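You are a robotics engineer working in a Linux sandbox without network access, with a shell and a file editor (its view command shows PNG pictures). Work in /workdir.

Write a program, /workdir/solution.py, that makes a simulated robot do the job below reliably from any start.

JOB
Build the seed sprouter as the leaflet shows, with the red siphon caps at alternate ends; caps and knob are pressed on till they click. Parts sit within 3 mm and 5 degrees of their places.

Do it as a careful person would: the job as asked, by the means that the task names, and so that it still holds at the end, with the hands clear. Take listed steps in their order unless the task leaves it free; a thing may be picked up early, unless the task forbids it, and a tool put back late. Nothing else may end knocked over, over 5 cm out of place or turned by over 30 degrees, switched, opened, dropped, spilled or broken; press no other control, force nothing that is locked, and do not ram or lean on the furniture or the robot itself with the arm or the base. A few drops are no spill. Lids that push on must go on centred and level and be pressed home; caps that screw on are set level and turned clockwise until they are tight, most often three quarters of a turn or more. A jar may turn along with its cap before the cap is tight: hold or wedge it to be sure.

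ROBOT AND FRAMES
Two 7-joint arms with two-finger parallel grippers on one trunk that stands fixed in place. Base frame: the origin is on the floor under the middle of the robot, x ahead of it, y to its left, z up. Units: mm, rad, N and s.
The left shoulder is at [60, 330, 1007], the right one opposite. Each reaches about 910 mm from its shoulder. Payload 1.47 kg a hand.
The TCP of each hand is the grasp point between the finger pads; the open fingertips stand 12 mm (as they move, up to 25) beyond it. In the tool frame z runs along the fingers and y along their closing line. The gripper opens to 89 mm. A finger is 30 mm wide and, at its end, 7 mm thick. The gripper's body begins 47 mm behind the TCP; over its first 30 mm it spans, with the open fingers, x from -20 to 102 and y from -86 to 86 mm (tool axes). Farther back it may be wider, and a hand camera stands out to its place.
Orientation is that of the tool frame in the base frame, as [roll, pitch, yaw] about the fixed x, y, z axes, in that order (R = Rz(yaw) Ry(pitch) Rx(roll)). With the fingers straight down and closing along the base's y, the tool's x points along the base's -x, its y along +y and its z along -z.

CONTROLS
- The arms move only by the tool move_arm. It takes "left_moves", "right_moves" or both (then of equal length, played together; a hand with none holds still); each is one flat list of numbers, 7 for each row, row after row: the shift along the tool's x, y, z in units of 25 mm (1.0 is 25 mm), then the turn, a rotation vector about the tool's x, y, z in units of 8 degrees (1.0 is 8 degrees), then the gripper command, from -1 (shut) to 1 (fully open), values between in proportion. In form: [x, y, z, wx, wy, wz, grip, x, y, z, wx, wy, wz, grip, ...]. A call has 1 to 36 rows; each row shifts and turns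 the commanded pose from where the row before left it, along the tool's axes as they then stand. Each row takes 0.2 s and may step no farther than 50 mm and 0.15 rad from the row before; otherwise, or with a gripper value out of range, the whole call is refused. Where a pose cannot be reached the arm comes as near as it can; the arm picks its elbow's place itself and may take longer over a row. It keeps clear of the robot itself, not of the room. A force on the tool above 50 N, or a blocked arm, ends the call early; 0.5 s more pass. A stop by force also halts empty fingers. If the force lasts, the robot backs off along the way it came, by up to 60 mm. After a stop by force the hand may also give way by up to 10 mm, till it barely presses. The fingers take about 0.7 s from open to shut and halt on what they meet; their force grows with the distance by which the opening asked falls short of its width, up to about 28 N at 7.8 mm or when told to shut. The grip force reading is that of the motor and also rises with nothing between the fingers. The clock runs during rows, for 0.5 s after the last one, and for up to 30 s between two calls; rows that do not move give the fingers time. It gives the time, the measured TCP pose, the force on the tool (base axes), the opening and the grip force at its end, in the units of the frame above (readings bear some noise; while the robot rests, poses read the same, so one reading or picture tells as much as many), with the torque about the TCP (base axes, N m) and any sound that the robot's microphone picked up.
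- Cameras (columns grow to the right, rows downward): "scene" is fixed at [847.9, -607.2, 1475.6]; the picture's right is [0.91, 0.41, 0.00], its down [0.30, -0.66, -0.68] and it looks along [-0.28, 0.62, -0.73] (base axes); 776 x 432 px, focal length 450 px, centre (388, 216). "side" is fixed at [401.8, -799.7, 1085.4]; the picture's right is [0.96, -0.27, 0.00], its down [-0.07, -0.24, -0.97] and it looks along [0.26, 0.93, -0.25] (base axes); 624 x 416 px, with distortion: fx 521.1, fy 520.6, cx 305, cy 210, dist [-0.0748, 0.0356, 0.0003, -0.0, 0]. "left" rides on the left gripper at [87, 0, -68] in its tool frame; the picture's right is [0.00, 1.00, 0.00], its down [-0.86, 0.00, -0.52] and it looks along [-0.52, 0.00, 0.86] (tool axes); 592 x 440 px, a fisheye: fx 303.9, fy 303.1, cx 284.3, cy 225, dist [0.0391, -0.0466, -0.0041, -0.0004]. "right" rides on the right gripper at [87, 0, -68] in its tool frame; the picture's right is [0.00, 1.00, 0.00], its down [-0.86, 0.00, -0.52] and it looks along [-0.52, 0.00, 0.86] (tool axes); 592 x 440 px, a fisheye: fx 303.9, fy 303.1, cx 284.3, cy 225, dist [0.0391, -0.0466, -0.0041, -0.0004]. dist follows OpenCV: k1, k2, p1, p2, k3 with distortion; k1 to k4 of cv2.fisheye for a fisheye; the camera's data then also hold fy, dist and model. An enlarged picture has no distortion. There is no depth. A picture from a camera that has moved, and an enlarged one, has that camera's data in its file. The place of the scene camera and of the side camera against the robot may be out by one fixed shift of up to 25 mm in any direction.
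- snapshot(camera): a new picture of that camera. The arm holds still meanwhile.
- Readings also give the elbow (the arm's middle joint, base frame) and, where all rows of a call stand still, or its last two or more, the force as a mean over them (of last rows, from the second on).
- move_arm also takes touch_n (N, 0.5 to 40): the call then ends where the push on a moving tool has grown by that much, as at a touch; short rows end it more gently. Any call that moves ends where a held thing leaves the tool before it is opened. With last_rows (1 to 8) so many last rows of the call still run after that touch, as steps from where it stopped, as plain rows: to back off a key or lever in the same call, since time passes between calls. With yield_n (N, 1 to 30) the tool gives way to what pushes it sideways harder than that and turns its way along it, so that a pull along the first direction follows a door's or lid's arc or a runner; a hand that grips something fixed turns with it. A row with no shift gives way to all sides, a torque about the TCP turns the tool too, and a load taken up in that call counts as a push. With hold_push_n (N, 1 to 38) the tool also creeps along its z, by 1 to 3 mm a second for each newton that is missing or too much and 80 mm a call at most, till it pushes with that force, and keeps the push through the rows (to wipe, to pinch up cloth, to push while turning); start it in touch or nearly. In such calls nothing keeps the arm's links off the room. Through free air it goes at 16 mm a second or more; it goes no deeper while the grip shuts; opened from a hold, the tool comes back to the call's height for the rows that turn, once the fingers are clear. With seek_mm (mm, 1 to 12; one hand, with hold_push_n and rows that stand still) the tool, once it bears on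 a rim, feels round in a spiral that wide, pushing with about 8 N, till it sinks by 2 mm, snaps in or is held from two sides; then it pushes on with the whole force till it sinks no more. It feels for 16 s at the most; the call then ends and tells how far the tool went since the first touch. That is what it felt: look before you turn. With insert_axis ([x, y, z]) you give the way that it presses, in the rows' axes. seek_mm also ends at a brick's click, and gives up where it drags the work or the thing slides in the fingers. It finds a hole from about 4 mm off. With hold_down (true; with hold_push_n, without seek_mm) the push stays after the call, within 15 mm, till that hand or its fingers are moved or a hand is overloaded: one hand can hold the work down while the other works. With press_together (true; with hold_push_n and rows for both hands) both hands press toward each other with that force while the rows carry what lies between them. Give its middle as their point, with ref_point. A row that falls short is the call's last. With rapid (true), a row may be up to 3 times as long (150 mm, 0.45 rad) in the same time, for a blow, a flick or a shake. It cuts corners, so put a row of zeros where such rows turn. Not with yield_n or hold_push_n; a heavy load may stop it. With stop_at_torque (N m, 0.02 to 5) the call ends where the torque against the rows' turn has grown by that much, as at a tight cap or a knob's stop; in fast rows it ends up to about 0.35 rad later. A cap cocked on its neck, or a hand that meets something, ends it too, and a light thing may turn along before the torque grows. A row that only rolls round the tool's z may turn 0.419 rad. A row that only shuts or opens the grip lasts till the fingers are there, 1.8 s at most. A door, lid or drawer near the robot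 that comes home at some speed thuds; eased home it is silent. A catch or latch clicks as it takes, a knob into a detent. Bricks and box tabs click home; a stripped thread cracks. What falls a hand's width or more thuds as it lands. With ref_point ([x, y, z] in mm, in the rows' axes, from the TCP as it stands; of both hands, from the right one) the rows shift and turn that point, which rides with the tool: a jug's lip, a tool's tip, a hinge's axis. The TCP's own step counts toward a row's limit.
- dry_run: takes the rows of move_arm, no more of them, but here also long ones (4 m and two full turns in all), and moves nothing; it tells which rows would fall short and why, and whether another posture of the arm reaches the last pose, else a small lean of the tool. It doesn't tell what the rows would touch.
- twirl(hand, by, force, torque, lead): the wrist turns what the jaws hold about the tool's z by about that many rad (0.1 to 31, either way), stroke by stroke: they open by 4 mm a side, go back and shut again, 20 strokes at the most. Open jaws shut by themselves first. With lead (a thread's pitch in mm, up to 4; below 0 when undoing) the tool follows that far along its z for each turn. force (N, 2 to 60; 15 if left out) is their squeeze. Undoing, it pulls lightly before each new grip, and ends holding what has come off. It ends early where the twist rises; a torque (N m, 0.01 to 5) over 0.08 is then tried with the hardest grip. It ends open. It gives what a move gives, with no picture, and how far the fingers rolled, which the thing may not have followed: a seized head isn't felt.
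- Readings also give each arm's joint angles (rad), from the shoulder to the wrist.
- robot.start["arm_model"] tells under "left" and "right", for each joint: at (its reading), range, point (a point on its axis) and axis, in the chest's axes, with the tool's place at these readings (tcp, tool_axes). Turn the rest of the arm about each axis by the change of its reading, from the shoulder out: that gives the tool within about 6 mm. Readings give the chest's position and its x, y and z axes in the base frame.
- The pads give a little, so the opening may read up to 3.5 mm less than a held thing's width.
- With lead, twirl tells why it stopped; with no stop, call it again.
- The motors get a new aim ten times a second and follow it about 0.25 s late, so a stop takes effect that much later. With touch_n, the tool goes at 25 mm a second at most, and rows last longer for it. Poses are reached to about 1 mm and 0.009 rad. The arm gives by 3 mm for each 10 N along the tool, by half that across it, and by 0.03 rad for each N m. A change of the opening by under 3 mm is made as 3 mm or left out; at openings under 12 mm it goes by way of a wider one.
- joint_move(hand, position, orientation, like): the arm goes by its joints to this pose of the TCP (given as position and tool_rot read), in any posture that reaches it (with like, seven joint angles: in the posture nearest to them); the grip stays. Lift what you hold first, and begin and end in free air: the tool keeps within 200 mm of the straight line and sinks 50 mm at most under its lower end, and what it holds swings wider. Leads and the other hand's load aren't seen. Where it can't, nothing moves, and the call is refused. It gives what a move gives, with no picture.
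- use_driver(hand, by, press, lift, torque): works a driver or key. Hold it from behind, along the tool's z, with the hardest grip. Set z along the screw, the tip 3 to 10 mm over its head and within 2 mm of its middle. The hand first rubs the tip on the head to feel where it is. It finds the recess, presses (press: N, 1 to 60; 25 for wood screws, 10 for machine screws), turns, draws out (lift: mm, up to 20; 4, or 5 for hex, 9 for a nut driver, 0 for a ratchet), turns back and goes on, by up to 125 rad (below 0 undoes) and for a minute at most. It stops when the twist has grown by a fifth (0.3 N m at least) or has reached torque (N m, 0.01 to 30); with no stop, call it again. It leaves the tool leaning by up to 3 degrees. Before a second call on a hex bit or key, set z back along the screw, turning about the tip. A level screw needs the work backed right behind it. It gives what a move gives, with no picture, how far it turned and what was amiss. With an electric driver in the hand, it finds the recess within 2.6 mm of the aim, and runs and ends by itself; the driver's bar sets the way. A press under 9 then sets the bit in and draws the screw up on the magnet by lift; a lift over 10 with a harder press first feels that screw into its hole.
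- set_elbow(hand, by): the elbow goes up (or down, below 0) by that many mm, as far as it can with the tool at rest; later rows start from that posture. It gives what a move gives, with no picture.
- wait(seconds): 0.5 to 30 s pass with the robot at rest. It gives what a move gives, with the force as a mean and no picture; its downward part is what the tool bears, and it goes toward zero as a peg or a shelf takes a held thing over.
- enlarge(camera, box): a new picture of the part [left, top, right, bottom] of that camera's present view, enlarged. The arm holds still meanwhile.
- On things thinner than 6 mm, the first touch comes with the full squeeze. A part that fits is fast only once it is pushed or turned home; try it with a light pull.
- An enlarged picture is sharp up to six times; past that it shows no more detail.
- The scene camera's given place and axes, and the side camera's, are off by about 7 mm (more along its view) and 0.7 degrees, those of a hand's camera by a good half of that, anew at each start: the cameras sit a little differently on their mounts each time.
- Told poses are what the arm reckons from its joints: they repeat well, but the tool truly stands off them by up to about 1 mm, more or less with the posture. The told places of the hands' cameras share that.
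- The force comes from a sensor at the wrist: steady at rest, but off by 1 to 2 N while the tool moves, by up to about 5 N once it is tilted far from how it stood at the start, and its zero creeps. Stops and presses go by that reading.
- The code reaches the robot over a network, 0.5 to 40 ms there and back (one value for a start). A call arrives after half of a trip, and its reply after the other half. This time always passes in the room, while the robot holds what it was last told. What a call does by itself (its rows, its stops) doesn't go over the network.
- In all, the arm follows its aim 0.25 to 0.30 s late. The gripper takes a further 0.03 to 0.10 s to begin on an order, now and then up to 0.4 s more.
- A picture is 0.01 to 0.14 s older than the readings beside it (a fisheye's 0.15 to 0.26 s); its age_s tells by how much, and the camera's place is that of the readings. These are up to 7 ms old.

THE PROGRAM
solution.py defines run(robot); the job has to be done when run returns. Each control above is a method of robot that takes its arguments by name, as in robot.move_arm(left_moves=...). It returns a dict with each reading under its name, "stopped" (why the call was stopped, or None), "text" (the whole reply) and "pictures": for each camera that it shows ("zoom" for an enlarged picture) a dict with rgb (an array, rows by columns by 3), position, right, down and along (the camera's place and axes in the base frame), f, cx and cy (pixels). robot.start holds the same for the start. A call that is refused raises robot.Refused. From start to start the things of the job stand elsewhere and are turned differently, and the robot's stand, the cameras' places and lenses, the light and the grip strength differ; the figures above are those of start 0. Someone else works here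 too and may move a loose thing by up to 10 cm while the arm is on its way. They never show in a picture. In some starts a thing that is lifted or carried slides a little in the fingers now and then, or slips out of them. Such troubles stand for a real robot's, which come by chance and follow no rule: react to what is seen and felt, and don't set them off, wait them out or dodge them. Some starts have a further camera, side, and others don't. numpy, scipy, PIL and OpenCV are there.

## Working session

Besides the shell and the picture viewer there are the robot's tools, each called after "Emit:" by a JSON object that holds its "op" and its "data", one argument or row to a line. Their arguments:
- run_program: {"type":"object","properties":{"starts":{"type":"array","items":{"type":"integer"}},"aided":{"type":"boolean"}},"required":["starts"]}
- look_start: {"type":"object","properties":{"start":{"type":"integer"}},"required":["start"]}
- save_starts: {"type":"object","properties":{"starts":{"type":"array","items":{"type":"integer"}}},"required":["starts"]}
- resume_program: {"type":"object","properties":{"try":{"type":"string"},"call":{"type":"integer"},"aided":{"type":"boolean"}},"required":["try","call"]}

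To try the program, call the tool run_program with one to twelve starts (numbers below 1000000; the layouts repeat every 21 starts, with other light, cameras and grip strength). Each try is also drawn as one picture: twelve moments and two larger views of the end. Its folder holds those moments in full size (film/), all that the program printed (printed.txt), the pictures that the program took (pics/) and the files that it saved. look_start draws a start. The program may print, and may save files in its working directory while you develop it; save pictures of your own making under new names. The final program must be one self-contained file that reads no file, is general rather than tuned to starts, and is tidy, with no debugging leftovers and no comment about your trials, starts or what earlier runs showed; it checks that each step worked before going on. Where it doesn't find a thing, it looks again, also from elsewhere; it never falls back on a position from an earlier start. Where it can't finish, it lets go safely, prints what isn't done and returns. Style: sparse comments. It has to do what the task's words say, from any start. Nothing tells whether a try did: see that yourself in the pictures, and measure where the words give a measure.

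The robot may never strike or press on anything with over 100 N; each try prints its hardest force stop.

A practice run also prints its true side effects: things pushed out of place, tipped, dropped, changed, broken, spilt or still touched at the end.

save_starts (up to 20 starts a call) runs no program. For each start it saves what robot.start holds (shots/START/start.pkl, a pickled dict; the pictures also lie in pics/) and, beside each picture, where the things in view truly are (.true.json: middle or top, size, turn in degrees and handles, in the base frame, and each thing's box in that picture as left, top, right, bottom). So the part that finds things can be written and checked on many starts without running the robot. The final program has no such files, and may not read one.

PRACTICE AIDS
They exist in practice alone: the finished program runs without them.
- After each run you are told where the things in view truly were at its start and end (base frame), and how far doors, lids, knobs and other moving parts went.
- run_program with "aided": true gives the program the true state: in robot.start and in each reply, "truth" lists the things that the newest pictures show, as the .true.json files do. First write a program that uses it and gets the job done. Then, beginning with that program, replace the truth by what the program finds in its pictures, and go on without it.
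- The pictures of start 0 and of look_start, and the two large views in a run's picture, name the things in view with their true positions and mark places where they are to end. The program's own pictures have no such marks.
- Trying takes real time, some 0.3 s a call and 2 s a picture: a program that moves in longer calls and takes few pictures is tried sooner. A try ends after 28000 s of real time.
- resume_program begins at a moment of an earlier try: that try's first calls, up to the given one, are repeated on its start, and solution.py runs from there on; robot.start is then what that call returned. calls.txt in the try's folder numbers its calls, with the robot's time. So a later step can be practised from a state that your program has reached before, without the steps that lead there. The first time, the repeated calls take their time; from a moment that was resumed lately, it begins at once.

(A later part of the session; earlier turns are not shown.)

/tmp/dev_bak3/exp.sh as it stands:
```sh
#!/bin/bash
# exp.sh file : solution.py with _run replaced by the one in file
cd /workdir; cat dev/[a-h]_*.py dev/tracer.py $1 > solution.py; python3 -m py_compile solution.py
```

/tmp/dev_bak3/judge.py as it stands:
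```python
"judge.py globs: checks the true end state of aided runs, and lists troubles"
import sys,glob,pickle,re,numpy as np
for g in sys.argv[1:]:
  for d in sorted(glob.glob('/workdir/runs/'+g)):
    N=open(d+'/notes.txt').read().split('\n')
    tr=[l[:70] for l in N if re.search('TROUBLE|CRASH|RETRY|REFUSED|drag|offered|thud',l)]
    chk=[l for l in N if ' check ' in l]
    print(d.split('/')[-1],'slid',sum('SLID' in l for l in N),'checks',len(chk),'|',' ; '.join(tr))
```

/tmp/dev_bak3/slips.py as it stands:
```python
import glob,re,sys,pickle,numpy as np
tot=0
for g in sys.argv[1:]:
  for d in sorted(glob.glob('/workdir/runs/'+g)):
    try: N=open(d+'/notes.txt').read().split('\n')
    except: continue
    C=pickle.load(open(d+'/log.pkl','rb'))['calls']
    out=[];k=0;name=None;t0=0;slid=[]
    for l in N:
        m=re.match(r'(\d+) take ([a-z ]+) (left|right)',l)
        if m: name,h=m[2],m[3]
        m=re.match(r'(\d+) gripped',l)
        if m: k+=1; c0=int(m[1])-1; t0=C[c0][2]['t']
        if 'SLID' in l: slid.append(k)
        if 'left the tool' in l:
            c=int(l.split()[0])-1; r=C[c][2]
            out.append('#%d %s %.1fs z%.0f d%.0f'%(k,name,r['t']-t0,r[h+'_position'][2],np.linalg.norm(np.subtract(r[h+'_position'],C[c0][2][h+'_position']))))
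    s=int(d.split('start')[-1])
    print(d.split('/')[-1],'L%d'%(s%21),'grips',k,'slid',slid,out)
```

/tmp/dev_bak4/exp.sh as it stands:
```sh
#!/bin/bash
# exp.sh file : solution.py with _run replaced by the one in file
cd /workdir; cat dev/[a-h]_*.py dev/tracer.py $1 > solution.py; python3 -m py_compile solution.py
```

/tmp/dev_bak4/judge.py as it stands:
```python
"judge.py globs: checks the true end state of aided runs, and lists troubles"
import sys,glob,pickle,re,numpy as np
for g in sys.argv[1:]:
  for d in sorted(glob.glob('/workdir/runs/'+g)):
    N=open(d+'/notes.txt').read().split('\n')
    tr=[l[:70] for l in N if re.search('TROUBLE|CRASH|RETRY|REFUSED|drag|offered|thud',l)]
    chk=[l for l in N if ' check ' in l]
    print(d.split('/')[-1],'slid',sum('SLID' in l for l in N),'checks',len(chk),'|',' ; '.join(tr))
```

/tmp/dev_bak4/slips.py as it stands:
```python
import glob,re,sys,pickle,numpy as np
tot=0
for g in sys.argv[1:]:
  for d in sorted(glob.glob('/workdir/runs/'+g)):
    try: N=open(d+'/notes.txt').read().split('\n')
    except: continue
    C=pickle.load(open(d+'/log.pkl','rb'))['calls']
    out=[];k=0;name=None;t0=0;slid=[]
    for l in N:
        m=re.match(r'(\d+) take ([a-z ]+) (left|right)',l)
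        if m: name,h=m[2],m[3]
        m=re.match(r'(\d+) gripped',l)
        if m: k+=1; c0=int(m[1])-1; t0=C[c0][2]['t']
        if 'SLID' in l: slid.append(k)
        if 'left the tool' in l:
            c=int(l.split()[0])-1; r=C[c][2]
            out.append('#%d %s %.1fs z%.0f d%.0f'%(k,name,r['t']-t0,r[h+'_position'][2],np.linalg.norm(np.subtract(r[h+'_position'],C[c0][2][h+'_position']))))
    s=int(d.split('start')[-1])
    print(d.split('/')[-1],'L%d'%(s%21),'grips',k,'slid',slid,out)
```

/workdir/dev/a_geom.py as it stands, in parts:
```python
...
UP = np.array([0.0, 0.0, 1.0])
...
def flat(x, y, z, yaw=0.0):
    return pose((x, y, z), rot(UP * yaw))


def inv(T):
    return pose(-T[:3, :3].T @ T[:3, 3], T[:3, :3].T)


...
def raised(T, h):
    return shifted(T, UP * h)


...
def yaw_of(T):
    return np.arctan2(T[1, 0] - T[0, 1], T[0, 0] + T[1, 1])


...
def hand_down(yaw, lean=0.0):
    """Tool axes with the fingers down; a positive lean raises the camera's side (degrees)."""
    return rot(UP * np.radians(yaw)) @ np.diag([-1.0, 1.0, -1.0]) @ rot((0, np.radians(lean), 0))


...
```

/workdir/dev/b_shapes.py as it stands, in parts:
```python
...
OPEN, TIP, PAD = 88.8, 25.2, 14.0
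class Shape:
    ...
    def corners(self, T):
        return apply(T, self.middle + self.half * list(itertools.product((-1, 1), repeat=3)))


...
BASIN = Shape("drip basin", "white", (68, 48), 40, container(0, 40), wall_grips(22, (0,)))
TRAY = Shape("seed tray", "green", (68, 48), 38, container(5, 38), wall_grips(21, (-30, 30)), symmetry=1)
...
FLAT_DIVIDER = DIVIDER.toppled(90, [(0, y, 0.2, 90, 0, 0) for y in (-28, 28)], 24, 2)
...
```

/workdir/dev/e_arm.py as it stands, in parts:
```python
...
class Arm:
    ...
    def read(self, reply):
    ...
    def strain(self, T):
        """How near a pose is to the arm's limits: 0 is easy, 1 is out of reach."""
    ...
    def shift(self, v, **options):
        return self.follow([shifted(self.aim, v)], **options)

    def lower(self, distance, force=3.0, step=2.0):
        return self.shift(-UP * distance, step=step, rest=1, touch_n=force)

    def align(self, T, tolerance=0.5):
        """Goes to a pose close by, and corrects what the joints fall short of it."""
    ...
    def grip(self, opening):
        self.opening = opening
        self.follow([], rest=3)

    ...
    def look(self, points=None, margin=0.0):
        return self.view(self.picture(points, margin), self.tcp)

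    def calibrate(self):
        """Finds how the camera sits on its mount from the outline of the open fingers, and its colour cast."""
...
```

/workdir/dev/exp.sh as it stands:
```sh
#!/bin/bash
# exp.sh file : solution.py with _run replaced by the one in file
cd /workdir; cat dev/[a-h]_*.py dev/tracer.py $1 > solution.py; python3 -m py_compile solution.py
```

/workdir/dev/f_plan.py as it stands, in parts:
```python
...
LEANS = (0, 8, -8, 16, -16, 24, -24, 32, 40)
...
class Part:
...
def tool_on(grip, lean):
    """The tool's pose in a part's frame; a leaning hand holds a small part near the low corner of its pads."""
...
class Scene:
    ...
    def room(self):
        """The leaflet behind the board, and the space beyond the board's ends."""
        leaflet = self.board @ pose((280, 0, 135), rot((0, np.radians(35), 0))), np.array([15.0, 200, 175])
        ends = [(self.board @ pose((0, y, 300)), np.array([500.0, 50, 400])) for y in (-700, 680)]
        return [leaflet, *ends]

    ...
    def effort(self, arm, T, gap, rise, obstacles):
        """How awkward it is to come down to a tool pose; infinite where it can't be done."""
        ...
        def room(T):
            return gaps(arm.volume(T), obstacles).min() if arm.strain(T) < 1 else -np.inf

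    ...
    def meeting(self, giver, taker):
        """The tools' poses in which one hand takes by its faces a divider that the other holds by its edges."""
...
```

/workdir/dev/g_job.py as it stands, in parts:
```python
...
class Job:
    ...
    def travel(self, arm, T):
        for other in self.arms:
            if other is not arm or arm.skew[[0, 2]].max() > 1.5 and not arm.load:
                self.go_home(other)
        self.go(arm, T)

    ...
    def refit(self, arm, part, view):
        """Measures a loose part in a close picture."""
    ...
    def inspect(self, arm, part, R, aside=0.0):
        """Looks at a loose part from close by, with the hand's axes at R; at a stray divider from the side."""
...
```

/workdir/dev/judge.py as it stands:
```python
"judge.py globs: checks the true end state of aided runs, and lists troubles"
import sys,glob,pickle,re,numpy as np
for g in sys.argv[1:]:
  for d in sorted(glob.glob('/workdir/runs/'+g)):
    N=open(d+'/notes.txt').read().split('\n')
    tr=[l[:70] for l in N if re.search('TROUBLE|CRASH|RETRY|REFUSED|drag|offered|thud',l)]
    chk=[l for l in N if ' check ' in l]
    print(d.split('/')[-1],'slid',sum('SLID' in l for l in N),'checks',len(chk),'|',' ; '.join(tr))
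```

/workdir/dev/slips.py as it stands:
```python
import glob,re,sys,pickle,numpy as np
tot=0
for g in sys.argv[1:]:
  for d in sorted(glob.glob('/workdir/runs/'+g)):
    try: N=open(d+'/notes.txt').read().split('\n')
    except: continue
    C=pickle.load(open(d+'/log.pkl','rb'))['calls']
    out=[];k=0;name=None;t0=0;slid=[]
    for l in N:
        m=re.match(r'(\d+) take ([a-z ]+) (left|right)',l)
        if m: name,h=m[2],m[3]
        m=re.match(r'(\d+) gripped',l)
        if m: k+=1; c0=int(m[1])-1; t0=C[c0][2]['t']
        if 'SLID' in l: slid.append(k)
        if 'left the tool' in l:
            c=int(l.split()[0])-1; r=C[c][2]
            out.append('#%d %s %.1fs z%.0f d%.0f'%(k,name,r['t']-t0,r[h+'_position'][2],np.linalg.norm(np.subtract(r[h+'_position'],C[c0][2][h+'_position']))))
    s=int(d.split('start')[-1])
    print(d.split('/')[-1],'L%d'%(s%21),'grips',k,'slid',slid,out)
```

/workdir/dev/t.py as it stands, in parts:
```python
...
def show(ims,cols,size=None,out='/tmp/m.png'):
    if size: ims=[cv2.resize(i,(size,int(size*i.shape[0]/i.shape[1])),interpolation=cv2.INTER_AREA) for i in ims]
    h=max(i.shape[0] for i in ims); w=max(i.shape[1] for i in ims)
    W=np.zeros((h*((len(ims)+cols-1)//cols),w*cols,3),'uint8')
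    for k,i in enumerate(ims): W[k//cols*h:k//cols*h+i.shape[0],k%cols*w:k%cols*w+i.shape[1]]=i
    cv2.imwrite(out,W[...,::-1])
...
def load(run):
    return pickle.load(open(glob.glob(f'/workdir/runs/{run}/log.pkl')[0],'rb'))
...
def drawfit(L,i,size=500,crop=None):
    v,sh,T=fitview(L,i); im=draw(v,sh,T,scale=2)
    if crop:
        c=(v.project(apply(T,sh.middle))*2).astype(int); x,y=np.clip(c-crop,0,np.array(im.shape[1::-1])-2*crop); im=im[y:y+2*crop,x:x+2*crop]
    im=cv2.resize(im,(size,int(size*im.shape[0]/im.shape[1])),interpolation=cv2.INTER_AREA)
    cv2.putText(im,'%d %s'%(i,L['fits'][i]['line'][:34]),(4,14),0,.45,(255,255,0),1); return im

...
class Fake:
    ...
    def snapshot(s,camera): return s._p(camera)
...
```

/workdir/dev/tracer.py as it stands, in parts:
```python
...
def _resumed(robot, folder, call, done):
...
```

```bash
cd /workdir && python3 dev/slips.py '024_*'; python3 dev/judge.py '024_*'
```

```text
024_start111 L6 grips 17 slid [10, 17] ['#4 divider 3.7s z888 d157']
024_start114 L9 grips 15 slid [15] []
024_start115 L10 grips 16 slid [16] ['#3 seed tray 4.1s z868 d191', '#14 lid 3.2s z925 d141']
024_start116 L11 grips 17 slid [2, 10] ['#3 seed tray 3.7s z849 d270', '#7 seed tray 3.6s z837 d196', '#11 seed tray 5.3s z859 d349']
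024_start17 L17 grips 8 slid [] ['#4 divider 3.2s z850 d148']
024_start6 L6 grips 15 slid [3, 15] ['#2 drip basin 3.2s z843 d122']
024_start111 slid 2 checks 12 | 95 HEARD thud ; 95 TROUBLE the right hand was stopped on its way ; 160 RETRY ; 163 TROUBLE the siphon cap slipped out of the fingers ; 281 RETRY ; 294 RETRY
024_start114 slid 1 checks 12 | 348 TROUBLE the lid is not where it was seen
024_start115 slid 1 checks 12 | 45 TROUBLE the drip basin is not where it was seen ; 93 TROUBLE the left hand was stopped on its way ; 370 TROUBLE the right hand was stopped on its way
024_start116 slid 2 checks 12 | 69 TROUBLE the left hand was stopped on its way ; 187 TROUBLE the left hand was stopped on its way ; 296 TROUBLE the left hand was stopped on its way
024_start17 slid 0 checks 1 | 95 TROUBLE the right hand was stopped on its way ; 123 TROUBLE the fingers missed the divider ; 151 TROUBLE the hands can't meet ; 184 TROUBLE the fingers missed the divider ; 212 TROUBLE the fingers missed the divider
024_start6 slid 2 checks 12 | 51 TROUBLE the left hand was stopped on its way
```

```bash
cd /workdir && cat /tmp/x2.py; sed -n 172,186p runs/024_start17/calls.txt | cut -c1-150; python3 - <<'E'
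exec(open('/workdir/dev/t.py').read())
L=load('024_start17')
for k in (94,95,113,116,119,120,121,122,123,141,177,181,182,183,184,209,210,211,212):
    print(k,[(t['centre'],t.get('yaw'),t.get('tilt')) for t in L['calls'][k][2].get('truth',[]) if t['name']=='divider' and t['centre'][0]<730])
show([drawfit(L,i,520) for i in (18,19,21,25)],4)
E
```

```text
def _run(robot):
    job = _resumed(robot, "020_start105", 292, 8)
    job.build()
    job.withdraw()
172 319.5 s move_arm
173 319.5 s snapshot
174 342.7 s move_arm
175 342.7 s enlarge
176 344.3 s move_arm
177 346.1 s move_arm
178 346.1 s enlarge
179 347.3 s move_arm
180 349.0 s move_arm
181 351.1 s move_arm
182 352.3 s move_arm
183 353.8 s move_arm
184 355.7 s move_arm
185 357.5 s move_arm
186 361.6 s move_arm
94 [([691.0, -92.0, 764.0], 177.0, 90)]
95 [([690.0, -93.0, 764.0], 178.0, 90)]
113 [([690.0, -93.0, 764.0], 178.0, 90)]
116 [([594.0, -85.0, 757.0], -109.0, 90)]
119 [([594.0, -85.0, 757.0], 170.0, 90)]
120 [([594.0, -85.0, 757.0], -157.0, 90)]
121 [([594.0, -85.0, 757.0], -152.0, 90)]
122 [([594.0, -85.0, 757.0], -178.0, 90)]
123 [([594.0, -85.0, 757.0], 155.0, 90)]
141 [([594.0, -85.0, 757.0], 155.0, 90)]
177 [([599.0, 276.0, 757.0], 153.0, 90)]
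181 [([599.0, 276.0, 757.0], 157.0, 90)]
182 [([607.0, 276.0, 757.0], 165.0, 90)]
183 [([613.0, 276.0, 757.0], 13.0, 90)]
184 [([613.0, 276.0, 757.0], 153.0, 90)]
209 [([613.0, 276.0, 757.0], 158.0, 90)]
210 [([622.0, 276.0, 757.0], 170.0, 90)]
211 [([628.0, 276.0, 757.0], 0.0, 90)]
212 [([628.0, 276.0, 757.0], 153.0, 90)]
```

View /tmp/m.png

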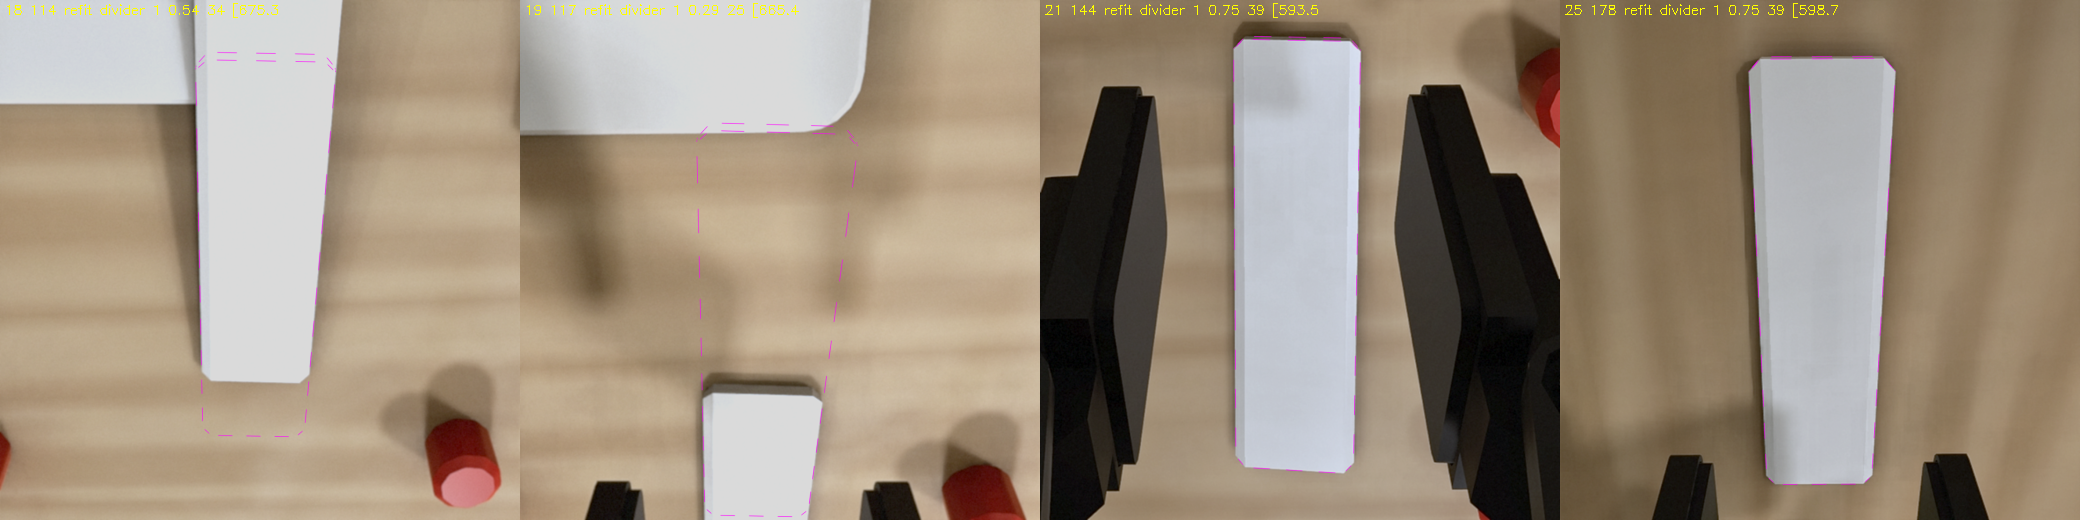

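```bash
cd /workdir && cat > /tmp/x3.py <<'E'

def _run(robot):
    job = _resumed(robot, "024_start17", 174, 2)
    scene = job.scene
    scene.board = flat(671.1, 117.1, 739.5, 0)
    arm = job.arms[1]
    arm.opening = OPEN
    arm.grip(OPEN)
    arm.calibrated = arm.calibrate()
    part = Part(FLAT_DIVIDER, flat(598.7, 276.7, 756, 0))
    scene.loose = [part]
    job.inspect(arm, part, hand_down(90, 0))
    trials = [(lean, press, steps) for lean in (0, 8, 16) for press, steps in ((2.5, [0]), (0.5, [0]), (2.5, [30, 27, 23]), (2.5, [23]), (0.5, [30, 27, 23]), (5, [30, 27, 23]))]
    for lean, press, steps in trials:
        opts = [(scene.effort(arm, part.pose @ S @ tool_on(g, lean), 36, 45, scene.room()), part.pose @ S, tool_on(g, lean)) for S in FLAT_DIVIDER.turns for g in FLAT_DIVIDER.grips[:1]]
        _, part.pose, G = min(opts, key=lambda o: o[0])
        arm.opening = 36
        job.travel(arm, raised(part.pose @ G, 30))
        part.known = False
        job.refit(arm, part, arm.look(FLAT_DIVIDER.corners(part.pose), 16))
        T = part.pose @ G
        arm.align(raised(T, 30), 0.8)
        arm.lower(22, 6, 5)
        arm.lower(18, 3, 1.5)
        arm.shift(-UP * press)
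        f0 = arm.force[2]
        gs = []
        for g in steps:
            arm.grip(g); gs.append(arm.gap)
        f1 = arm.force[2]
        arm.shift(UP * 12, step=4)
        g1 = arm.gap
        arm.grip(0)
        print(lean, press, steps, gs, "force", f0, f1, "lifted", g1, "shut", arm.gap)
        ok = arm.gap > 20
        if ok:
            arm.lower(15)
        arm.grip(36)
        arm.shift(UP * 20)
        if not ok:
            t = [t for t in robot.snapshot(camera="left")["truth"] if t["name"] == "divider" and t["centre"][1] > 100][0]
            part.pose = flat(*t["centre"][:2], 756, yaw_of(part.pose))
E
dev/exp.sh /tmp/x3.py
```

```text
(no output)
```

Emit:
{"op": "resume_program", "data": {
  "try": "runs/024_start17",
  "call": 174,
  "aided": true
}}

```text
start 17: the program ran to its end; ended at 667 s after 239 calls; force stops 0; side effects: none; picture: runs/025_start17/film.png
truly, at the start (base frame, mm): drip basin middle [651.0, 130.0, 776.0], turned -7.0 degrees; seed tray middle [736.0, 283.0, 775.0], turned -90.0 degrees; divider middle [732.0, -155.0, 768.0], turned -90.0 degrees; seed tray middle [606.0, 283.0, 775.0], turned -90.0 degrees; divider middle [732.0, -200.0, 768.0], turned -90.0 degrees; seed tray middle [745.0, 544.0, 772.0], turned 104.0 degrees; divider middle [732.0, -245.0, 768.0], turned -90.0 degrees; water tank middle [589.0, 502.0, 775.0], turned 110.0 degrees; sprouter lid middle [760.0, -41.0, 765.0], turned -92.0 degrees; siphon cap middle [532.0, 19.0, 764.0], turned -27.0 degrees; siphon cap middle [627.0, -22.0, 764.0], turned 115.0 degrees; siphon cap middle [624.0, -138.0, 764.0], turned 137.0 degrees; lid knob middle [818.0, -286.0, 767.0], turned 38.0 degrees; sprouter board middle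 [670.0, 115.0, 752.0], turned -90.0 degrees
truly, at the end (base frame, mm): drip basin middle [576.0, 87.0, 776.0], turned -90.0 degrees; seed tray middle [736.0, 283.0, 775.0], turned -90.0 degrees; divider middle [602.0, 279.0, 757.0], turned 154.0 degrees; seed tray middle [576.0, 87.0, 810.0], turned -90.0 degrees; divider middle [732.0, -200.0, 768.0], turned -90.0 degrees; seed tray middle [745.0, 544.0, 772.0], turned 104.0 degrees; divider middle [732.0, -245.0, 768.0], turned -90.0 degrees; water tank middle [589.0, 502.0, 775.0], turned 110.0 degrees; sprouter lid middle [760.0, -41.0, 765.0], turned -92.0 degrees; siphon cap middle [548.0, -124.0, 764.0], turned -42.0 degrees; siphon cap middle [627.0, -22.0, 764.0], turned 115.0 degrees; siphon cap middle [625.0, -138.0, 764.0], turned 137.0 degrees; lid knob middle [818.0, -286.0, 767.0], turned 38.0 degrees; sprouter board middle [671.0, 115.0, 752.0], turned -90.0 degrees; sprouter leaflet middle [948.0, 154.0, 873.0], turned -91.0 degrees
truly, parts that move: door lever turns from 0 (shut) to 40 (open) degrees: -0 at the start, -0 to -0 on the way, -0 at the end
0 2.5 [0] [24.0] force 3.7 5.9 lifted 24.0 shut 24.0
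0 0.5 [0] [24.0] force 0.2 3.2 lifted 24.0 shut 24.0
0 2.5 [30, 27, 23] [31.2, 27.1, 24.0] force 3.5 5.5 lifted 24.0 shut 24.0
0 2.5 [23] [24.0] force 4.6 5.6 lifted 24.0 shut 24.0
0 0.5 [30, 27, 23] [30.0, 26.9, 24.0] force 0.2 2.8 lifted 24.0 shut 24.0
0 5 [30, 27, 23] [30.0, 26.9, 24.0] force 8.7 9.3 lifted 24.0 shut 24.0
8 2.5 [0] [24.0] force 4.6 5.7 lifted 24.0 shut 24.0
8 0.5 [0] [24.0] force -0.1 2.8 lifted 24.0 shut 24.0
8 2.5 [30, 27, 23] [30.0, 26.9, 24.0] force 3.2 6.0 lifted 24.0 shut 24.0
8 2.5 [23] [24.0] force 3.4 6.9 lifted 24.0 shut 24.0
8 0.5 [30, 27, 23] [30.0, 27.1, 24.0] force 1.7 0.7 lifted 24.0 shut 24.0
8 5 [30, 27, 23] [30.7, 27.6, 24.0] force 8.3 9.0 lifted 24.0 shut 24.0
16 2.5 [0] [24.0] force 3.1 5.3 lifted 24.0 shut 24.0
16 0.5 [0] [24.0] force 1.4 2.1 lifted 24.0 shut 24.0
16 2.5 [30, 27, 23] [30.5, 27.1, 24.0] force 3.2 5.2 lifted 24.0 shut 24.0
16 2.5 [23] [24.0] force 3.0 0.2 lifted 24.0 shut 24.0
16 0.5 [30, 27, 23] [30.0, 26.4, 24.0] force -0.4 3.1 lifted 24.0 shut 24.0
16 5 [30, 27, 23] [30.5, 24.0, 24.0] force 8.1 -0.2 lifted 24.0 shut 24.0
calls 239 pictures 21 cpu 2
```

```bash
cd /workdir && sed -n 8,22p runs/025_start17/notes.txt | cut -c1-170; python3 - <<'E'
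exec(open('/workdir/dev/t.py').read())
L=load('024_start17')
for k in (180,181,182,183,208,209,210): r=L['calls'][k][2]; print(k,r['left_position'],r['left_tool_rot'],r['left_moment'],r['left_joint angles'],r['left_grasp_force'],r['t'])
L=load('025_start17')
for k in range(8,16):
    r=L['calls'][k][2]
    if 'left_position' in r: print(k,r['left_position'],r['left_tool_rot'],r['left_moment'],r['left_joint angles'],r['left_grasp_force'],r['t'])
E
```

```text
9 move left [598.5 247.8 812.3] [-0.1 -0.5 -0.3 -0.0 0.0 0.1] [-0.2 0.1 -0.2] 35.50  {}
10 move left [598.3 248.5 811.7] [-0.3 -0.6 -0.6 -0.0 0.1 0.1] [-0.2 0.3 -0.3] 35.50  {}
11 move left [598.3 248.5 789.7] [-0.5 -0.6 -0.1 0.0 -0.0 0.1] [0.0 0.3 -0.1] 35.50  {touch_n: 6}
12 move left [598.3 248.5 771.7] [-0.5 -0.6 -0.0 -0.1 -0.0 0.1] [-0.4 0.2 0.5] 35.50 stopped in row 9 (left hand): the force on the tool changed by as much {touch_n: 3}
13 move left [598.3 248.5 778.1] [-0.5 -0.8 -2.4 0.0 -0.0 0.0] [-1.5 0.3 3.7] 35.50  {}
14 move left [598.3 248.5 778.1] [-0.2 -0.5 -3.0 -0.0 -0.2 0.0] [-2.3 0.3 5.9] 24.00  {}
15 move left [598.3 248.5 790.1] [-0.1 -0.1 1.0 0.1 -0.1 0.0] [-0.1 0.1 -0.1] 24.00  {}
16 move left [598.3 248.5 790.1] [-0.1 -0.3 -0.1 -0.0 -0.1 0.0] [-0.1 0.2 -0.4] 24.00  {}
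17 move left [598.3 248.5 775.1] [-0.3 -0.2 0.0 -0.0 -0.1 0.0] [0.1 0.2 0.3] 24.00 stopped in row 6 (left hand): the force on the tool changed by as much {touch_n: 3.00}
18 move left [598.3 248.5 781.0] [-0.3 -0.2 0.0 -0.0 -0.1 0.0] [0.0 0.1 -0.1] 36.00  {}
19 move left [598.3 248.5 801.0] [-0.3 -0.1 0.2 0.1 -0.1 0.0] [-0.1 0.3 -0.1] 36.00  {}
20 move left [598.8 248.6 812.0] [-0.7 -0.6 -0.0 0.1 -0.1 -0.0] [0.0 0.3 -0.3] 36.00  {}
21 refit divider 1 0.80 39 [598.7 277.0 756.1] [0.1 0.5 -0.3 -0.0 -0.0 0.0] <2>
22 move left [598.8 248.6 790.0] [-0.2 -0.3 -0.1 0.0 -0.1 -0.0] [0.0 0.0 -0.1] 36.00  {touch_n: 6}
23 move left [598.8 248.6 772.0] [-0.1 -0.2 0.1 0.0 -0.2 -0.0] [-0.1 0.4 0.4] 36.00 stopped in row 10 (left hand): the force on the tool changed by as muc {touch_n: 3}
180 [598.9, 304.8, 780.5] [-3.141, -0.007, -1.564] [-0.03, -0.03, 0.01] [0.026, 0.492, 0.019, 1.955, -0.005, 0.696, -1.517] 0.0 351.1
181 [599.2, 304.7, 780.4] [3.142, -0.005, -1.564] [0.04, 0.01, 0.01] [0.028, 0.492, 0.019, 1.953, -0.005, 0.695, -1.515] 0.0 352.3
182 [600.1, 304.6, 782.9] [-3.135, -0.007, -1.564] [0.01, 0.02, 0.01] [0.026, 0.487, 0.021, 1.955, -0.003, 0.693, -1.518] 21.7 353.8
183 [600.2, 304.6, 783.1] [-3.135, -0.007, -1.564] [-0.04, -0.04, 0.01] [0.026, 0.485, 0.021, 1.957, -0.005, 0.691, -1.515] 0.1 355.7
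208 [613.7, 303.9, 780.5] [3.14, -0.012, 1.555] [-0.04, 0.02, -0.01] [0.106, 0.532, -0.061, 1.888, 0.028, 0.723, 1.588] 0.7 412.5
209 [613.9, 303.9, 780.4] [3.14, -0.01, 1.555] [-0.08, 0.07, -0.02] [0.105, 0.532, -0.059, 1.887, 0.03, 0.723, 1.587] 0.2 413.6
210 [614.8, 303.9, 782.8] [3.134, -0.007, 1.555] [-0.12, 0.05, -0.02] [0.103, 0.529, -0.058, 1.888, 0.033, 0.721, 1.583] 21.6 415.1
8 [599.0, 247.9, 812.6] [-3.142, -0.007, -1.564] [-0.04, -0.03, -0.01] [0.105, 0.445, 0.049, 1.918, -0.021, 0.777, -1.4] 0.1 349.8
9 [598.9, 248.8, 812.3] [-3.142, -0.007, -1.564] [-0.06, -0.02, -0.01] [0.103, 0.445, 0.049, 1.92, -0.021, 0.777, -1.401] 0.0 350.9
10 [598.9, 249.0, 789.8] [3.142, -0.005, -1.564] [-0.06, 0.0, 0.0] [0.103, 0.487, 0.049, 1.929, -0.024, 0.726, -1.4] 0.0 352.7
11 [598.9, 249.0, 780.6] [3.14, -0.005, -1.564] [-0.03, -0.03, 0.0] [0.103, 0.506, 0.049, 1.93, -0.028, 0.705, -1.396] 0.1 355.0
12 [599.1, 249.0, 780.5] [3.142, -0.005, -1.562] [0.01, 0.01, 0.01] [0.103, 0.508, 0.049, 1.93, -0.03, 0.703, -1.396] 0.1 356.1
13 [598.8, 248.7, 781.1] [-3.142, -0.002, -1.562] [0.08, 0.1, 0.02] [0.106, 0.506, 0.045, 1.93, -0.033, 0.705, -1.391] 28.0 357.7
14 [598.4, 248.6, 789.1] [-3.14, -0.004, -1.562] [-0.02, -0.01, 0.0] [0.103, 0.487, 0.049, 1.93, -0.03, 0.723, -1.395] 27.7 359.2
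15 [598.6, 248.6, 790.2] [-3.142, -0.004, -1.562] [-0.03, -0.01, 0.01] [0.103, 0.485, 0.049, 1.93, -0.03, 0.724, -1.395] 27.8 360.3
```

```bash
cd /workdir && grep -c "move left \[59[0-9.]* 30" runs/025_start17/notes.txt; sed -i 's/FLAT_DIVIDER.grips\[:1\]/FLAT_DIVIDER.grips/; s/_, part.pose, G = min(opts, key=lambda o: o\[0\])/_, part.pose, G = min([o for o in opts if (o[1] @ o[2])[1, 3] > o[1][1, 3]], key=lambda o: o[0])/' /tmp/x3.py && dev/exp.sh /tmp/x3.py
```

```text
0
```

Emit:
{"op": "resume_program", "data": {
  "try": "runs/024_start17",
  "call": 174,
  "aided": true
}}

```text
start 17: the program ran to its end; ended at 658 s after 242 calls; force stops 0; side effects: none; picture: runs/026_start17/film.png
truly, at the start (base frame, mm): drip basin middle [651.0, 130.0, 776.0], turned -7.0 degrees; seed tray middle [736.0, 283.0, 775.0], turned -90.0 degrees; divider middle [732.0, -155.0, 768.0], turned -90.0 degrees; seed tray middle [606.0, 283.0, 775.0], turned -90.0 degrees; divider middle [732.0, -200.0, 768.0], turned -90.0 degrees; seed tray middle [745.0, 544.0, 772.0], turned 104.0 degrees; divider middle [732.0, -245.0, 768.0], turned -90.0 degrees; water tank middle [589.0, 502.0, 775.0], turned 110.0 degrees; sprouter lid middle [760.0, -41.0, 765.0], turned -92.0 degrees; siphon cap middle [532.0, 19.0, 764.0], turned -27.0 degrees; siphon cap middle [627.0, -22.0, 764.0], turned 115.0 degrees; siphon cap middle [624.0, -138.0, 764.0], turned 137.0 degrees; lid knob middle [818.0, -286.0, 767.0], turned 38.0 degrees; sprouter board middle [670.0, 115.0, 752.0], turned -90.0 degrees
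truly, at the end (base frame, mm): drip basin middle [576.0, 87.0, 776.0], turned -90.0 degrees; seed tray middle [736.0, 283.0, 775.0], turned -90.0 degrees; divider middle [596.0, 271.0, 757.0], turned 154.0 degrees; seed tray middle [576.0, 87.0, 810.0], turned -90.0 degrees; divider middle [732.0, -200.0, 768.0], turned -90.0 degrees; seed tray middle [745.0, 544.0, 772.0], turned 104.0 degrees; divider middle [732.0, -245.0, 768.0], turned -90.0 degrees; water tank middle [589.0, 502.0, 775.0], turned 110.0 degrees; sprouter lid middle [760.0, -41.0, 765.0], turned -92.0 degrees; siphon cap middle [548.0, -124.0, 764.0], turned -42.0 degrees; siphon cap middle [627.0, -22.0, 764.0], turned 115.0 degrees; siphon cap middle [625.0, -138.0, 764.0], turned 137.0 degrees; lid knob middle [818.0, -286.0, 767.0], turned 38.0 degrees; sprouter board middle [671.0, 115.0, 752.0], turned -90.0 degrees; sprouter leaflet middle [948.0, 154.0, 873.0], turned -91.0 degrees
0 2.5 [0] [24.0] force 3.3 5.4 lifted 24.0 shut 24.0
0 0.5 [0] [0.0] force 0.0 4.7 lifted 0.0 shut 0.0
0 2.5 [30, 27, 23] [30.5, 27.1, 24.0] force 4.6 6.3 lifted 23.3 shut 0.0
0 2.5 [23] [24.0] force 4.9 5.0 lifted 24.0 shut 0.0
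0 0.5 [30, 27, 23] [30.0, 26.9, 23.3] force 0.0 2.6 lifted 22.8 shut 0.0
0 5 [30, 27, 23] [30.5, 27.1, 24.0] force 8.0 9.5 lifted 24.0 shut 24.0
8 2.5 [0] [24.0] force 4.5 5.1 lifted 24.0 shut 24.0
8 0.5 [0] [24.0] force 0.0 2.9 lifted 24.0 shut 24.0
8 2.5 [30, 27, 23] [30.7, 26.9, 24.0] force 4.4 4.2 lifted 24.0 shut 24.0
8 2.5 [23] [24.0] force 2.8 5.0 lifted 24.0 shut 24.0
8 0.5 [30, 27, 23] [29.5, 26.4, 24.0] force -0.2 2.6 lifted 24.0 shut 24.0
8 5 [30, 27, 23] [29.5, 27.1, 24.0] force 7.8 10.4 lifted 24.0 shut 24.0
16 2.5 [0] [24.0] force 3.0 4.8 lifted 24.0 shut 24.0
16 0.5 [0] [24.0] force 1.7 2.8 lifted 24.0 shut 24.0
16 2.5 [30, 27, 23] [29.5, 26.4, 23.5] force 3.1 4.3 lifted 24.0 shut 23.5
16 2.5 [23] [24.0] force 3.1 0.6 lifted 24.0 shut 23.3
16 0.5 [30, 27, 23] [30.0, 26.9, 24.0] force -0.7 2.4 lifted 24.0 shut 24.0
16 5 [30, 27, 23] [27.6, 27.6, 24.0] force 8.5 0.6 lifted 24.0 shut 0.0
calls 242 pictures 26 cpu 3
```

```bash
cd /workdir && cat > /tmp/a.py <<'E'
exec(open('/workdir/dev/t.py').read())
import time
L=load('023_start17'); r=Fake(L); arms=[Arm(r,'right'),Arm(r,'left')]
S=Scene(); S.board=flat(671.2,116.6,739,0)
for stack,top in (([BASIN,TRAY],flat(576,87,790,np.pi/2)),([BASIN,TRAY,TRAY,TRAY],flat(576,0,856,np.pi/2))):
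  S.stack,S.top=stack,top
  for giver in arms:
    taker=arms[giver is arms[0]]
    for g in FLAT_DIVIDER.grips:
        out=''
        for lean in LEANS:
            giver.load=Part(FLAT_DIVIDER,np.eye(4)); giver.held=inv(tool_on(g,lean))
            try:
                A,D,G=S.meeting(giver,taker); B=A@D@G
                out+=' %d:%s/%.1f'%(lean,A[:3,3].astype(int).tolist(),max(giver.strain(A),taker.strain(B)))
            except Trouble: out+=' %d:NONE'%lean
        print(giver.name,g[1],out); giver.load=None
E
python3 /tmp/a.py
```

```text
right -28  0:[650, 0, 905]/0.0 8:[650, 0, 905]/0.0 -8:[650, 0, 905]/0.0 16:[590, 200, 1005]/0.0 -16:[650, 0, 905]/0.0 24:NONE -24:[650, 100, 905]/0.0 32:NONE 40:NONE
right 28  0:[650, 0, 905]/0.0 8:[650, 0, 905]/0.0 -8:[650, 0, 905]/0.0 16:[650, 0, 905]/0.0 -16:[590, 0, 905]/0.2 24:[650, -100, 855]/0.0 -24:NONE 32:[650, 0, 905]/0.0 40:[650, 0, 905]/0.0
left -28  0:[650, 0, 905]/0.0 8:[650, 0, 905]/0.0 -8:[650, 0, 905]/0.0 16:[590, -200, 1005]/0.0 -16:[650, 0, 905]/0.0 24:NONE -24:[650, 0, 905]/0.0 32:NONE 40:NONE
left 28  0:[650, 0, 905]/0.0 8:[650, 0, 905]/0.0 -8:[650, 0, 905]/0.0 16:[650, 0, 905]/0.0 -16:[590, 0, 905]/0.2 24:[650, 0, 905]/0.0 -24:NONE 32:[650, 0, 905]/0.0 40:[650, 0, 905]/0.0
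right -28  0:[590, 0, 1005]/0.0 8:[650, -100, 955]/0.0 -8:[590, 0, 1005]/0.0 16:[590, 200, 1005]/0.0 -16:[590, 0, 1005]/0.0 24:NONE -24:[590, 0, 1005]/0.0 32:NONE 40:NONE
right 28  0:[590, 0, 1005]/0.0 8:[590, 0, 1005]/0.0 -8:[590, -100, 955]/0.0 16:[590, 0, 1005]/0.0 -16:[590, -100, 955]/0.1 24:[590, 0, 1005]/0.0 -24:NONE 32:[590, 0, 1005]/0.0 40:[590, 0, 1005]/0.0
left -28  0:[590, 0, 1005]/0.0 8:[650, 100, 955]/0.0 -8:[590, 0, 1005]/0.0 16:[590, -200, 1005]/0.0 -16:[590, 0, 1005]/0.0 24:NONE -24:[590, 0, 1005]/0.0 32:NONE 40:NONE
left 28  0:[590, 0, 1005]/0.0 8:[590, 0, 1005]/0.0 -8:[590, 100, 955]/0.0 16:[590, 0, 1005]/0.0 -16:[590, 100, 955]/0.1 24:[590, 0, 1005]/0.0 -24:NONE 32:[590, 0, 1005]/0.0 40:[590, 0, 1005]/0.0
```

```bash
cd /workdir && awk '$1>=140 && $1<=166 || $1>=268 && $1<=312' runs/024_start111/notes.txt | grep -v "88.80  {}" | cut -c1-200
```

```text
140 move right [602.6 9.4 815.7] [-0.4 0.1 0.2 0.3 -0.2 0.1] [-0.4 0.0 0.0] 28.20  {}
141 move right [602.6 9.4 793.7] [-0.4 0.4 0.4 0.3 -0.2 -0.0] [-0.4 -0.2 0.0] 28.20  {touch_n: 6}
142 move right [602.6 9.4 771.8] [-0.6 0.0 -0.0 0.3 -0.2 -0.0] [-0.4 -0.4 0.8] 28.20 stopped in row 11 (right hand): the force on the tool changed by as mu {touch_n: 3}
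142 felt -0.98 756.08 [-0.4 -0.4 0.8]
142 refit siphon cap 0 0.67 34 [602.5 8.4 756.4] [-0.3 -0.3 -0.6 0.1 0.0 0.0] <25>
143 move right [602.8 8.9 784.3] [-0.6 0.6 0.1 0.3 -0.3 -0.2] [-0.2 -0.1 0.0] 28.20  {}
144 move right [602.8 8.9 784.3] [-0.6 0.6 0.1 0.3 -0.3 -0.2] [-0.5 0.0 0.1] 15.70  {}
144 gripped 15.70 [-0.5 0.0 0.1] [0.0 0.6 0.1 0.0 -0.1 -0.2]
145 move right [602.8 8.9 799.3] [-0.5 0.7 0.4 0.3 -0.3 -0.2] [-0.6 -0.2 -0.3] 15.70  {}
146 move right [574.4 -95.8 871.0] [0.3 0.4 0.2 0.2 -0.3 -0.1] [-0.7 -0.1 -0.2] 15.70  {}
147 stack seed tray 0.67 123 [575.6 -99.5 791.0] [0.4 -1.2 -0.4 0.0 0.5 0.2] <26>
148 load siphon cap 0.35 19.09 30 15.70 [-0.1 0.0 -0.1 0.3 -0.2 -0.0] <27>
148 load siphon cap 0.34 19.11 30 15.70 [0.0 -0.0 -0.2 0.2 0.0 -0.0] <28>
149 move right [575.2 -55.4 870.4] [-0.8 0.1 0.3 0.1 0.1 -0.3] [-0.4 -0.5 -0.4] 4.50  {}
150 move right [575.2 -55.4 840.4] [-0.5 0.5 0.1 0.1 0.1 -0.3] [-0.3 -0.4 0.0] 4.50  {touch_n: 5}
151 move right [574.7 -55.0 840.5] [-0.4 0.3 0.1 0.1 0.1 -0.1] [-0.2 -0.2 -0.2] 4.50  {}
152 move right [574.7 -55.0 818.5] [-0.2 0.4 -0.0 0.1 0.1 -0.1] [-0.8 -0.1 0.6] 3.80 stopped in row 8 (right hand): the force on the tool changed by as muc {touch_n: 4}
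152 touch siphon cap [-0.1 0.2 7.0] [-0.8 -0.1 0.6]
153 move right [574.7 -55.0 830.9] [-0.1 0.5 -1.5 0.0 0.1 -0.1] [-0.1 -0.2 2.0] 3.80  {}
154 move right [574.9 -55.0 829.4] [0.0 0.5 -2.8 0.0 0.1 -0.1] [-2.0 -1.1 5.1] 3.80  {}
155 move right [574.4 -55.4 827.9] [0.4 1.0 -4.3 -0.0 0.3 -0.2] [-1.5 -0.6 6.0] 3.50  {}
156 move right [574.0 -55.6 826.4] [0.6 1.4 -5.7 -0.3 0.3 -0.1] [-1.5 -0.5 8.6] 3.50  {}
157 move right [573.7 -55.8 824.9] [0.8 1.9 -7.2 -0.3 0.3 -0.1] [-2.0 -0.7 9.9] 3.50  {}
158 move right [573.2 -56.1 823.4] [1.1 2.4 -8.5 -0.4 0.4 -0.1] [-1.6 -0.4 12.2] 3.50  {}
159 move right [572.8 -56.2 821.9] [1.2 2.8 -10.0 -0.4 0.4 -0.1] [-2.5 -0.8 14.1] 3.20  {}
160 move right [574.7 -55.0 831.9] [0.1 0.5 -0.6 0.0 0.2 -0.1] [-0.2 0.2 2.3] 2.90  {}
160 RETRY
161 move right [574.7 -55.0 870.4] [-0.9 1.2 0.1 0.1 0.1 -0.1] [-0.6 -0.3 0.2] 2.90  {}
162 move right [575.2 -55.4 910.4] [-0.4 0.7 -0.1 0.1 0.0 0.2] [-0.3 -0.1 0.0] 2.90  {}
163 stack seed tray 0.68 133 [575.5 -100.8 791.5] [-1.4 0.1 0.5 0.2 0.3 -0.3] <29>
163 TROUBLE the siphon cap slipped out of the fingers
164 move right [575.2 -55.4 950.4] [-1.1 0.7 0.2 0.1 0.0 0.2] [-0.4 -0.3 -0.2] 2.60  {}
165 move right [546.2 39.7 806.2] [-0.3 0.7 0.6 0.3 0.0 -0.2] [-0.2 -0.2 0.0] 2.60  {}
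166 move right [546.2 39.7 771.4] [0.1 1.0 0.0 0.3 0.0 -0.2] [-0.2 -0.3 0.4] 2.60 stopped in row 16 (right hand): the force on the tool changed by as mu {touch_n: 3.00}
268 move right [728.9 -138.5 819.8] [0.7 0.9 1.0 -0.3 -0.3 -0.4] [-0.5 -0.7 -0.5] 2.90  {}
269 move right [571.0 -101.2 916.4] [1.8 0.9 0.0 -0.2 -0.4 -0.1] [-0.4 -0.7 -0.4] 2.90  {}
270 stack seed tray 0.77 147 [573.9 -100.5 824.2] [-0.7 -0.6 0.4 -0.2 0.2 0.1] <50>
271 load divider 0.60 48.38 38 2.90 [0.5 -0.0 -0.1 -0.2 -0.0 0.2] <51>
271 load divider 0.62 50.08 38 2.90 [1.0 0.0 -1.3 -0.2 -0.1 0.2] <52>
272 move right [570.0 -100.6 916.6] [1.5 1.3 0.2 -0.4 -0.4 0.1] [-0.4 -0.8 -0.4] 2.90  {}
273 move right [568.5 -99.4 916.7] [1.4 1.0 0.4 -0.2 -0.1 -0.1] [-0.8 -0.7 -0.3] 2.90  {}
274 move right [568.5 -99.4 902.7] [1.9 0.9 0.3 -0.2 -0.1 -0.1] [-0.4 -0.1 -0.4] 2.90  {touch_n: 5}
275 move right [568.1 -99.7 902.7] [1.6 0.8 0.3 -0.2 -0.3 -0.4] [-0.5 -0.8 -0.4] 2.90  {}
276 move right [568.1 -99.7 861.7] [1.5 0.4 0.3 -0.3 -0.3 -0.4] [-0.2 -0.4 0.4] 2.90 stopped in row 23 (right hand): the force on the tool changed by as mu {touch_n: 4}
276 touch divider [-0.4 0.5 4.3] [-0.2 -0.4 0.4]
277 move right [568.1 -99.7 871.9] [1.7 0.4 -0.7 -0.2 -0.3 -0.4] [-0.6 -0.6 1.9] 2.90  {}
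278 move right [568.0 -99.8 870.9] [2.0 0.3 -1.6 -0.2 -0.5 -0.4] [-0.9 -1.0 3.7] 2.90  {}
279 move right [567.6 -100.0 869.9] [2.4 0.2 -2.6 -0.1 -0.4 -0.4] [0.0 -0.4 4.9] 2.90  {}
280 move right [567.6 -100.1 868.9] [2.4 0.1 -3.5 -0.1 -0.5 -0.5] [-0.4 -0.6 6.3] 2.90  {}
281 move right [568.1 -99.7 872.7] [1.4 0.5 0.0 -0.4 -0.4 -0.4] [0.2 -0.4 0.7] 2.90  {}
281 RETRY
282 move right [568.1 -99.7 916.6] [1.2 0.2 0.3 -0.2 -0.3 -0.4] [-0.4 -0.5 -0.5] 2.90  {}
283 move right [570.0 -100.6 916.6] [1.5 0.3 0.6 -0.1 -0.1 -0.2] [-0.3 -0.5 -0.5] 2.90  {}
284 stack seed tray 0.77 146 [573.9 -100.0 823.9] [-0.5 -0.0 -0.3 -0.3 0.2 -0.0] <53>
285 load divider 0.52 40.93 39 2.90 [0.5 0.2 0.0 0.4 0.1 -0.1] <54>
285 load divider 0.57 46.41 38 2.90 [1.0 0.2 0.5 0.3 2.3 -0.0] <55>
285 SLID
286 move right [569.6 -99.9 916.8] [1.2 0.1 0.5 -0.2 -0.3 -0.4] [-0.5 -0.5 -0.1] 2.90  {}
287 move right [568.4 -99.8 917.2] [1.3 0.2 -0.2 -0.2 -0.2 -0.3] [-0.2 -0.3 -0.2] 2.90  {}
288 move right [568.4 -99.8 903.2] [1.2 0.2 -0.2 -0.2 -0.2 -0.3] [-0.3 -0.8 -0.1] 2.90  {touch_n: 5}
289 move right [568.4 -99.8 862.2] [1.3 0.2 0.1 -0.2 -0.2 -0.3] [0.8 -0.2 0.4] 2.90 stopped in row 24 (right hand): the force on the tool changed by as mu {touch_n: 4}
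289 touch divider [0.1 -0.1 2.8] [0.8 -0.2 0.4]
290 move right [568.4 -99.8 870.6] [1.2 0.5 -0.8 -0.2 -0.3 -0.2] [0.8 -0.2 1.9] 2.90  {}
291 move right [568.4 -99.8 869.6] [1.5 0.4 -1.7 -0.2 -0.4 -0.3] [0.0 -0.7 4.0] 2.90  {}
292 move right [568.0 -100.0 868.6] [1.6 0.2 -2.7 -0.1 -0.3 -0.3] [0.9 -0.6 5.0] 2.90  {}
293 move right [567.9 -100.2 867.6] [2.0 0.1 -3.5 -0.1 -0.3 -0.2] [1.0 0.0 6.1] 2.90  {}
294 move right [568.4 -99.8 871.3] [1.1 0.4 -0.1 -0.2 -0.2 -0.3] [0.3 -0.3 0.5] 2.90  {}
294 RETRY
295 move right [568.4 -99.8 916.8] [0.7 0.5 0.0 -0.2 -0.2 -0.3] [-0.5 -0.6 -0.4] 2.90  {}
296 move right [569.6 -99.9 916.8] [0.9 0.8 0.1 -0.3 -0.3 0.1] [-0.5 -0.5 -0.4] 2.90  {}
297 stack seed tray 0.78 146 [573.2 -100.5 824.2] [0.5 -0.7 0.3 -0.3 0.2 0.0] <56>
298 load divider 0.54 46.60 39 2.90 [0.0 0.0 0.0 0.1 0.1 -0.0] <57>
298 load divider 0.56 46.58 38 2.90 [-0.3 -0.0 0.9 0.0 0.3 -0.0] <58>
299 move right [570.2 -100.4 917.3] [0.9 0.8 0.0 -0.2 -0.2 0.1] [-0.5 -0.4 -0.3] 2.90  {}
300 move right [569.3 -99.5 917.2] [1.1 1.2 0.1 -0.1 -0.0 -0.2] [-0.9 -0.4 -0.2] 2.90  {}
301 move right [569.3 -99.5 903.2] [0.8 0.4 -0.1 -0.1 -0.0 -0.2] [-0.4 -0.6 -0.2] 2.90  {touch_n: 5}
302 move right [569.3 -99.5 862.2] [0.3 0.6 -0.0 -0.1 -0.3 -0.2] [-0.3 -0.7 0.1] 2.90 stopped in row 25 (right hand): the force on the tool changed by as mu {touch_n: 4}
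302 touch divider [-0.6 0.3 2.1] [-0.3 -0.7 0.1]
303 move right [569.3 -99.5 870.4] [0.5 0.5 -0.9 -0.1 -0.3 -0.2] [-0.2 -0.4 1.9] 2.90  {}
304 move right [569.4 -99.5 869.4] [0.5 0.5 -1.8 -0.1 -0.4 -0.2] [-0.6 -0.7 3.6] 2.90  {}
305 move right [569.3 -99.5 871.2] [0.3 0.5 -0.2 -0.1 -0.3 -0.2] [0.0 -0.4 0.5] 2.90  {}
305 pressed divider True [-0.6 0.4 2.1] [0.0 -0.4 0.5]
306 move right [569.3 -99.5 871.2] [-0.0 0.6 -0.0 -0.1 -0.3 -0.2] [-0.3 -0.4 -0.4] 14.70  {}
307 move right [569.3 -99.5 919.2] [0.0 0.1 0.3 -0.1 -0.3 -0.2] [-0.3 -0.5 -0.6] 14.70  {}
308 move right [529.3 -99.9 939.2] [0.2 0.5 -0.2 -0.1 -0.3 -0.2] [-0.3 -0.6 -0.3] 14.70  {}
309 check divider 0.51 48 [0.2 -1.4 -0.6 0.0 0.2 0.2] <59>
310 move right [636.3 68.2 832.9] [-0.8 0.3 1.2 0.1 -0.4 -0.2] [-0.7 -0.6 -0.4] 28.20  {}
311 sides 1.32 [37.5 28.8] 18.80
311 refit siphon cap 0 0.63 33 [646.2 70.4 756.4] [1.7 0.3 -1.0 0.4 0.1 0.0] <60>
311 take siphon cap right 8.06 [648.5 70.9 786.3]
312 move right [648.5 70.9 816.3] [-1.1 -0.0 1.0 -0.0 -0.2 -0.2] [-0.7 -0.3 -0.3] 28.20  {}
```

```bash
cd /workdir && python3 - <<'E'
exec(open('/workdir/dev/t.py').read())
L=load('024_start111')
for k in (145,147,148,149,151,158,159,160,162,164,165,166,167):
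    r=L['calls'][k][2]
    print(k,r.get('right_position'),r.get('right_finger_gap'),[(t['centre'],t.get('yaw'),t.get('tilt')) for t in r.get('truth',[]) if t['name']=='siphon cap' and t['centre'][1]<60])
show([drawfit(L,i,520) for i in (27,29)],4)
E
```

```text
145 [574.8, -95.5, 870.8] 15.7 [([575.0, -96.0, 851.0], 7.0, 0)]
147 None None [([575.0, -96.0, 851.0], 7.0, 0)]
148 [575.3, -56.2, 870.1] 4.5 [([576.0, -67.0, 907.0], -11.0, 163)]
149 [575.7, -55.9, 840.3] 4.5 [([576.0, -67.0, 877.0], -11.0, 163)]
151 [575.1, -55.2, 832.4] 3.8 [([575.0, -66.0, 869.0], -11.0, 164)]
158 [575.5, -55.0, 831.9] 3.2 [([575.0, -66.0, 869.0], -10.0, 168)]
159 [575.2, -54.9, 832.5] 2.9 [([575.0, -65.0, 870.0], -10.0, 168)]
160 [575.9, -55.9, 870.3] 2.9 [([576.0, -66.0, 908.0], -9.0, 168)]
162 None None [([576.0, -66.0, 948.0], -9.0, 169)]
164 [546.5, 39.0, 805.6] 2.6 [([540.0, 32.0, 843.0], -54.0, 169)]
165 [547.0, 39.1, 780.7] 2.6 [([540.0, 32.0, 818.0], -54.0, 169)]
166 [546.9, 39.3, 781.1] 28.2 [([512.0, -29.0, 748.0], -45.0, 0)]
167 [546.4, 38.8, 815.6] 28.2 [([512.0, -29.0, 748.0], -45.0, 0)]
```

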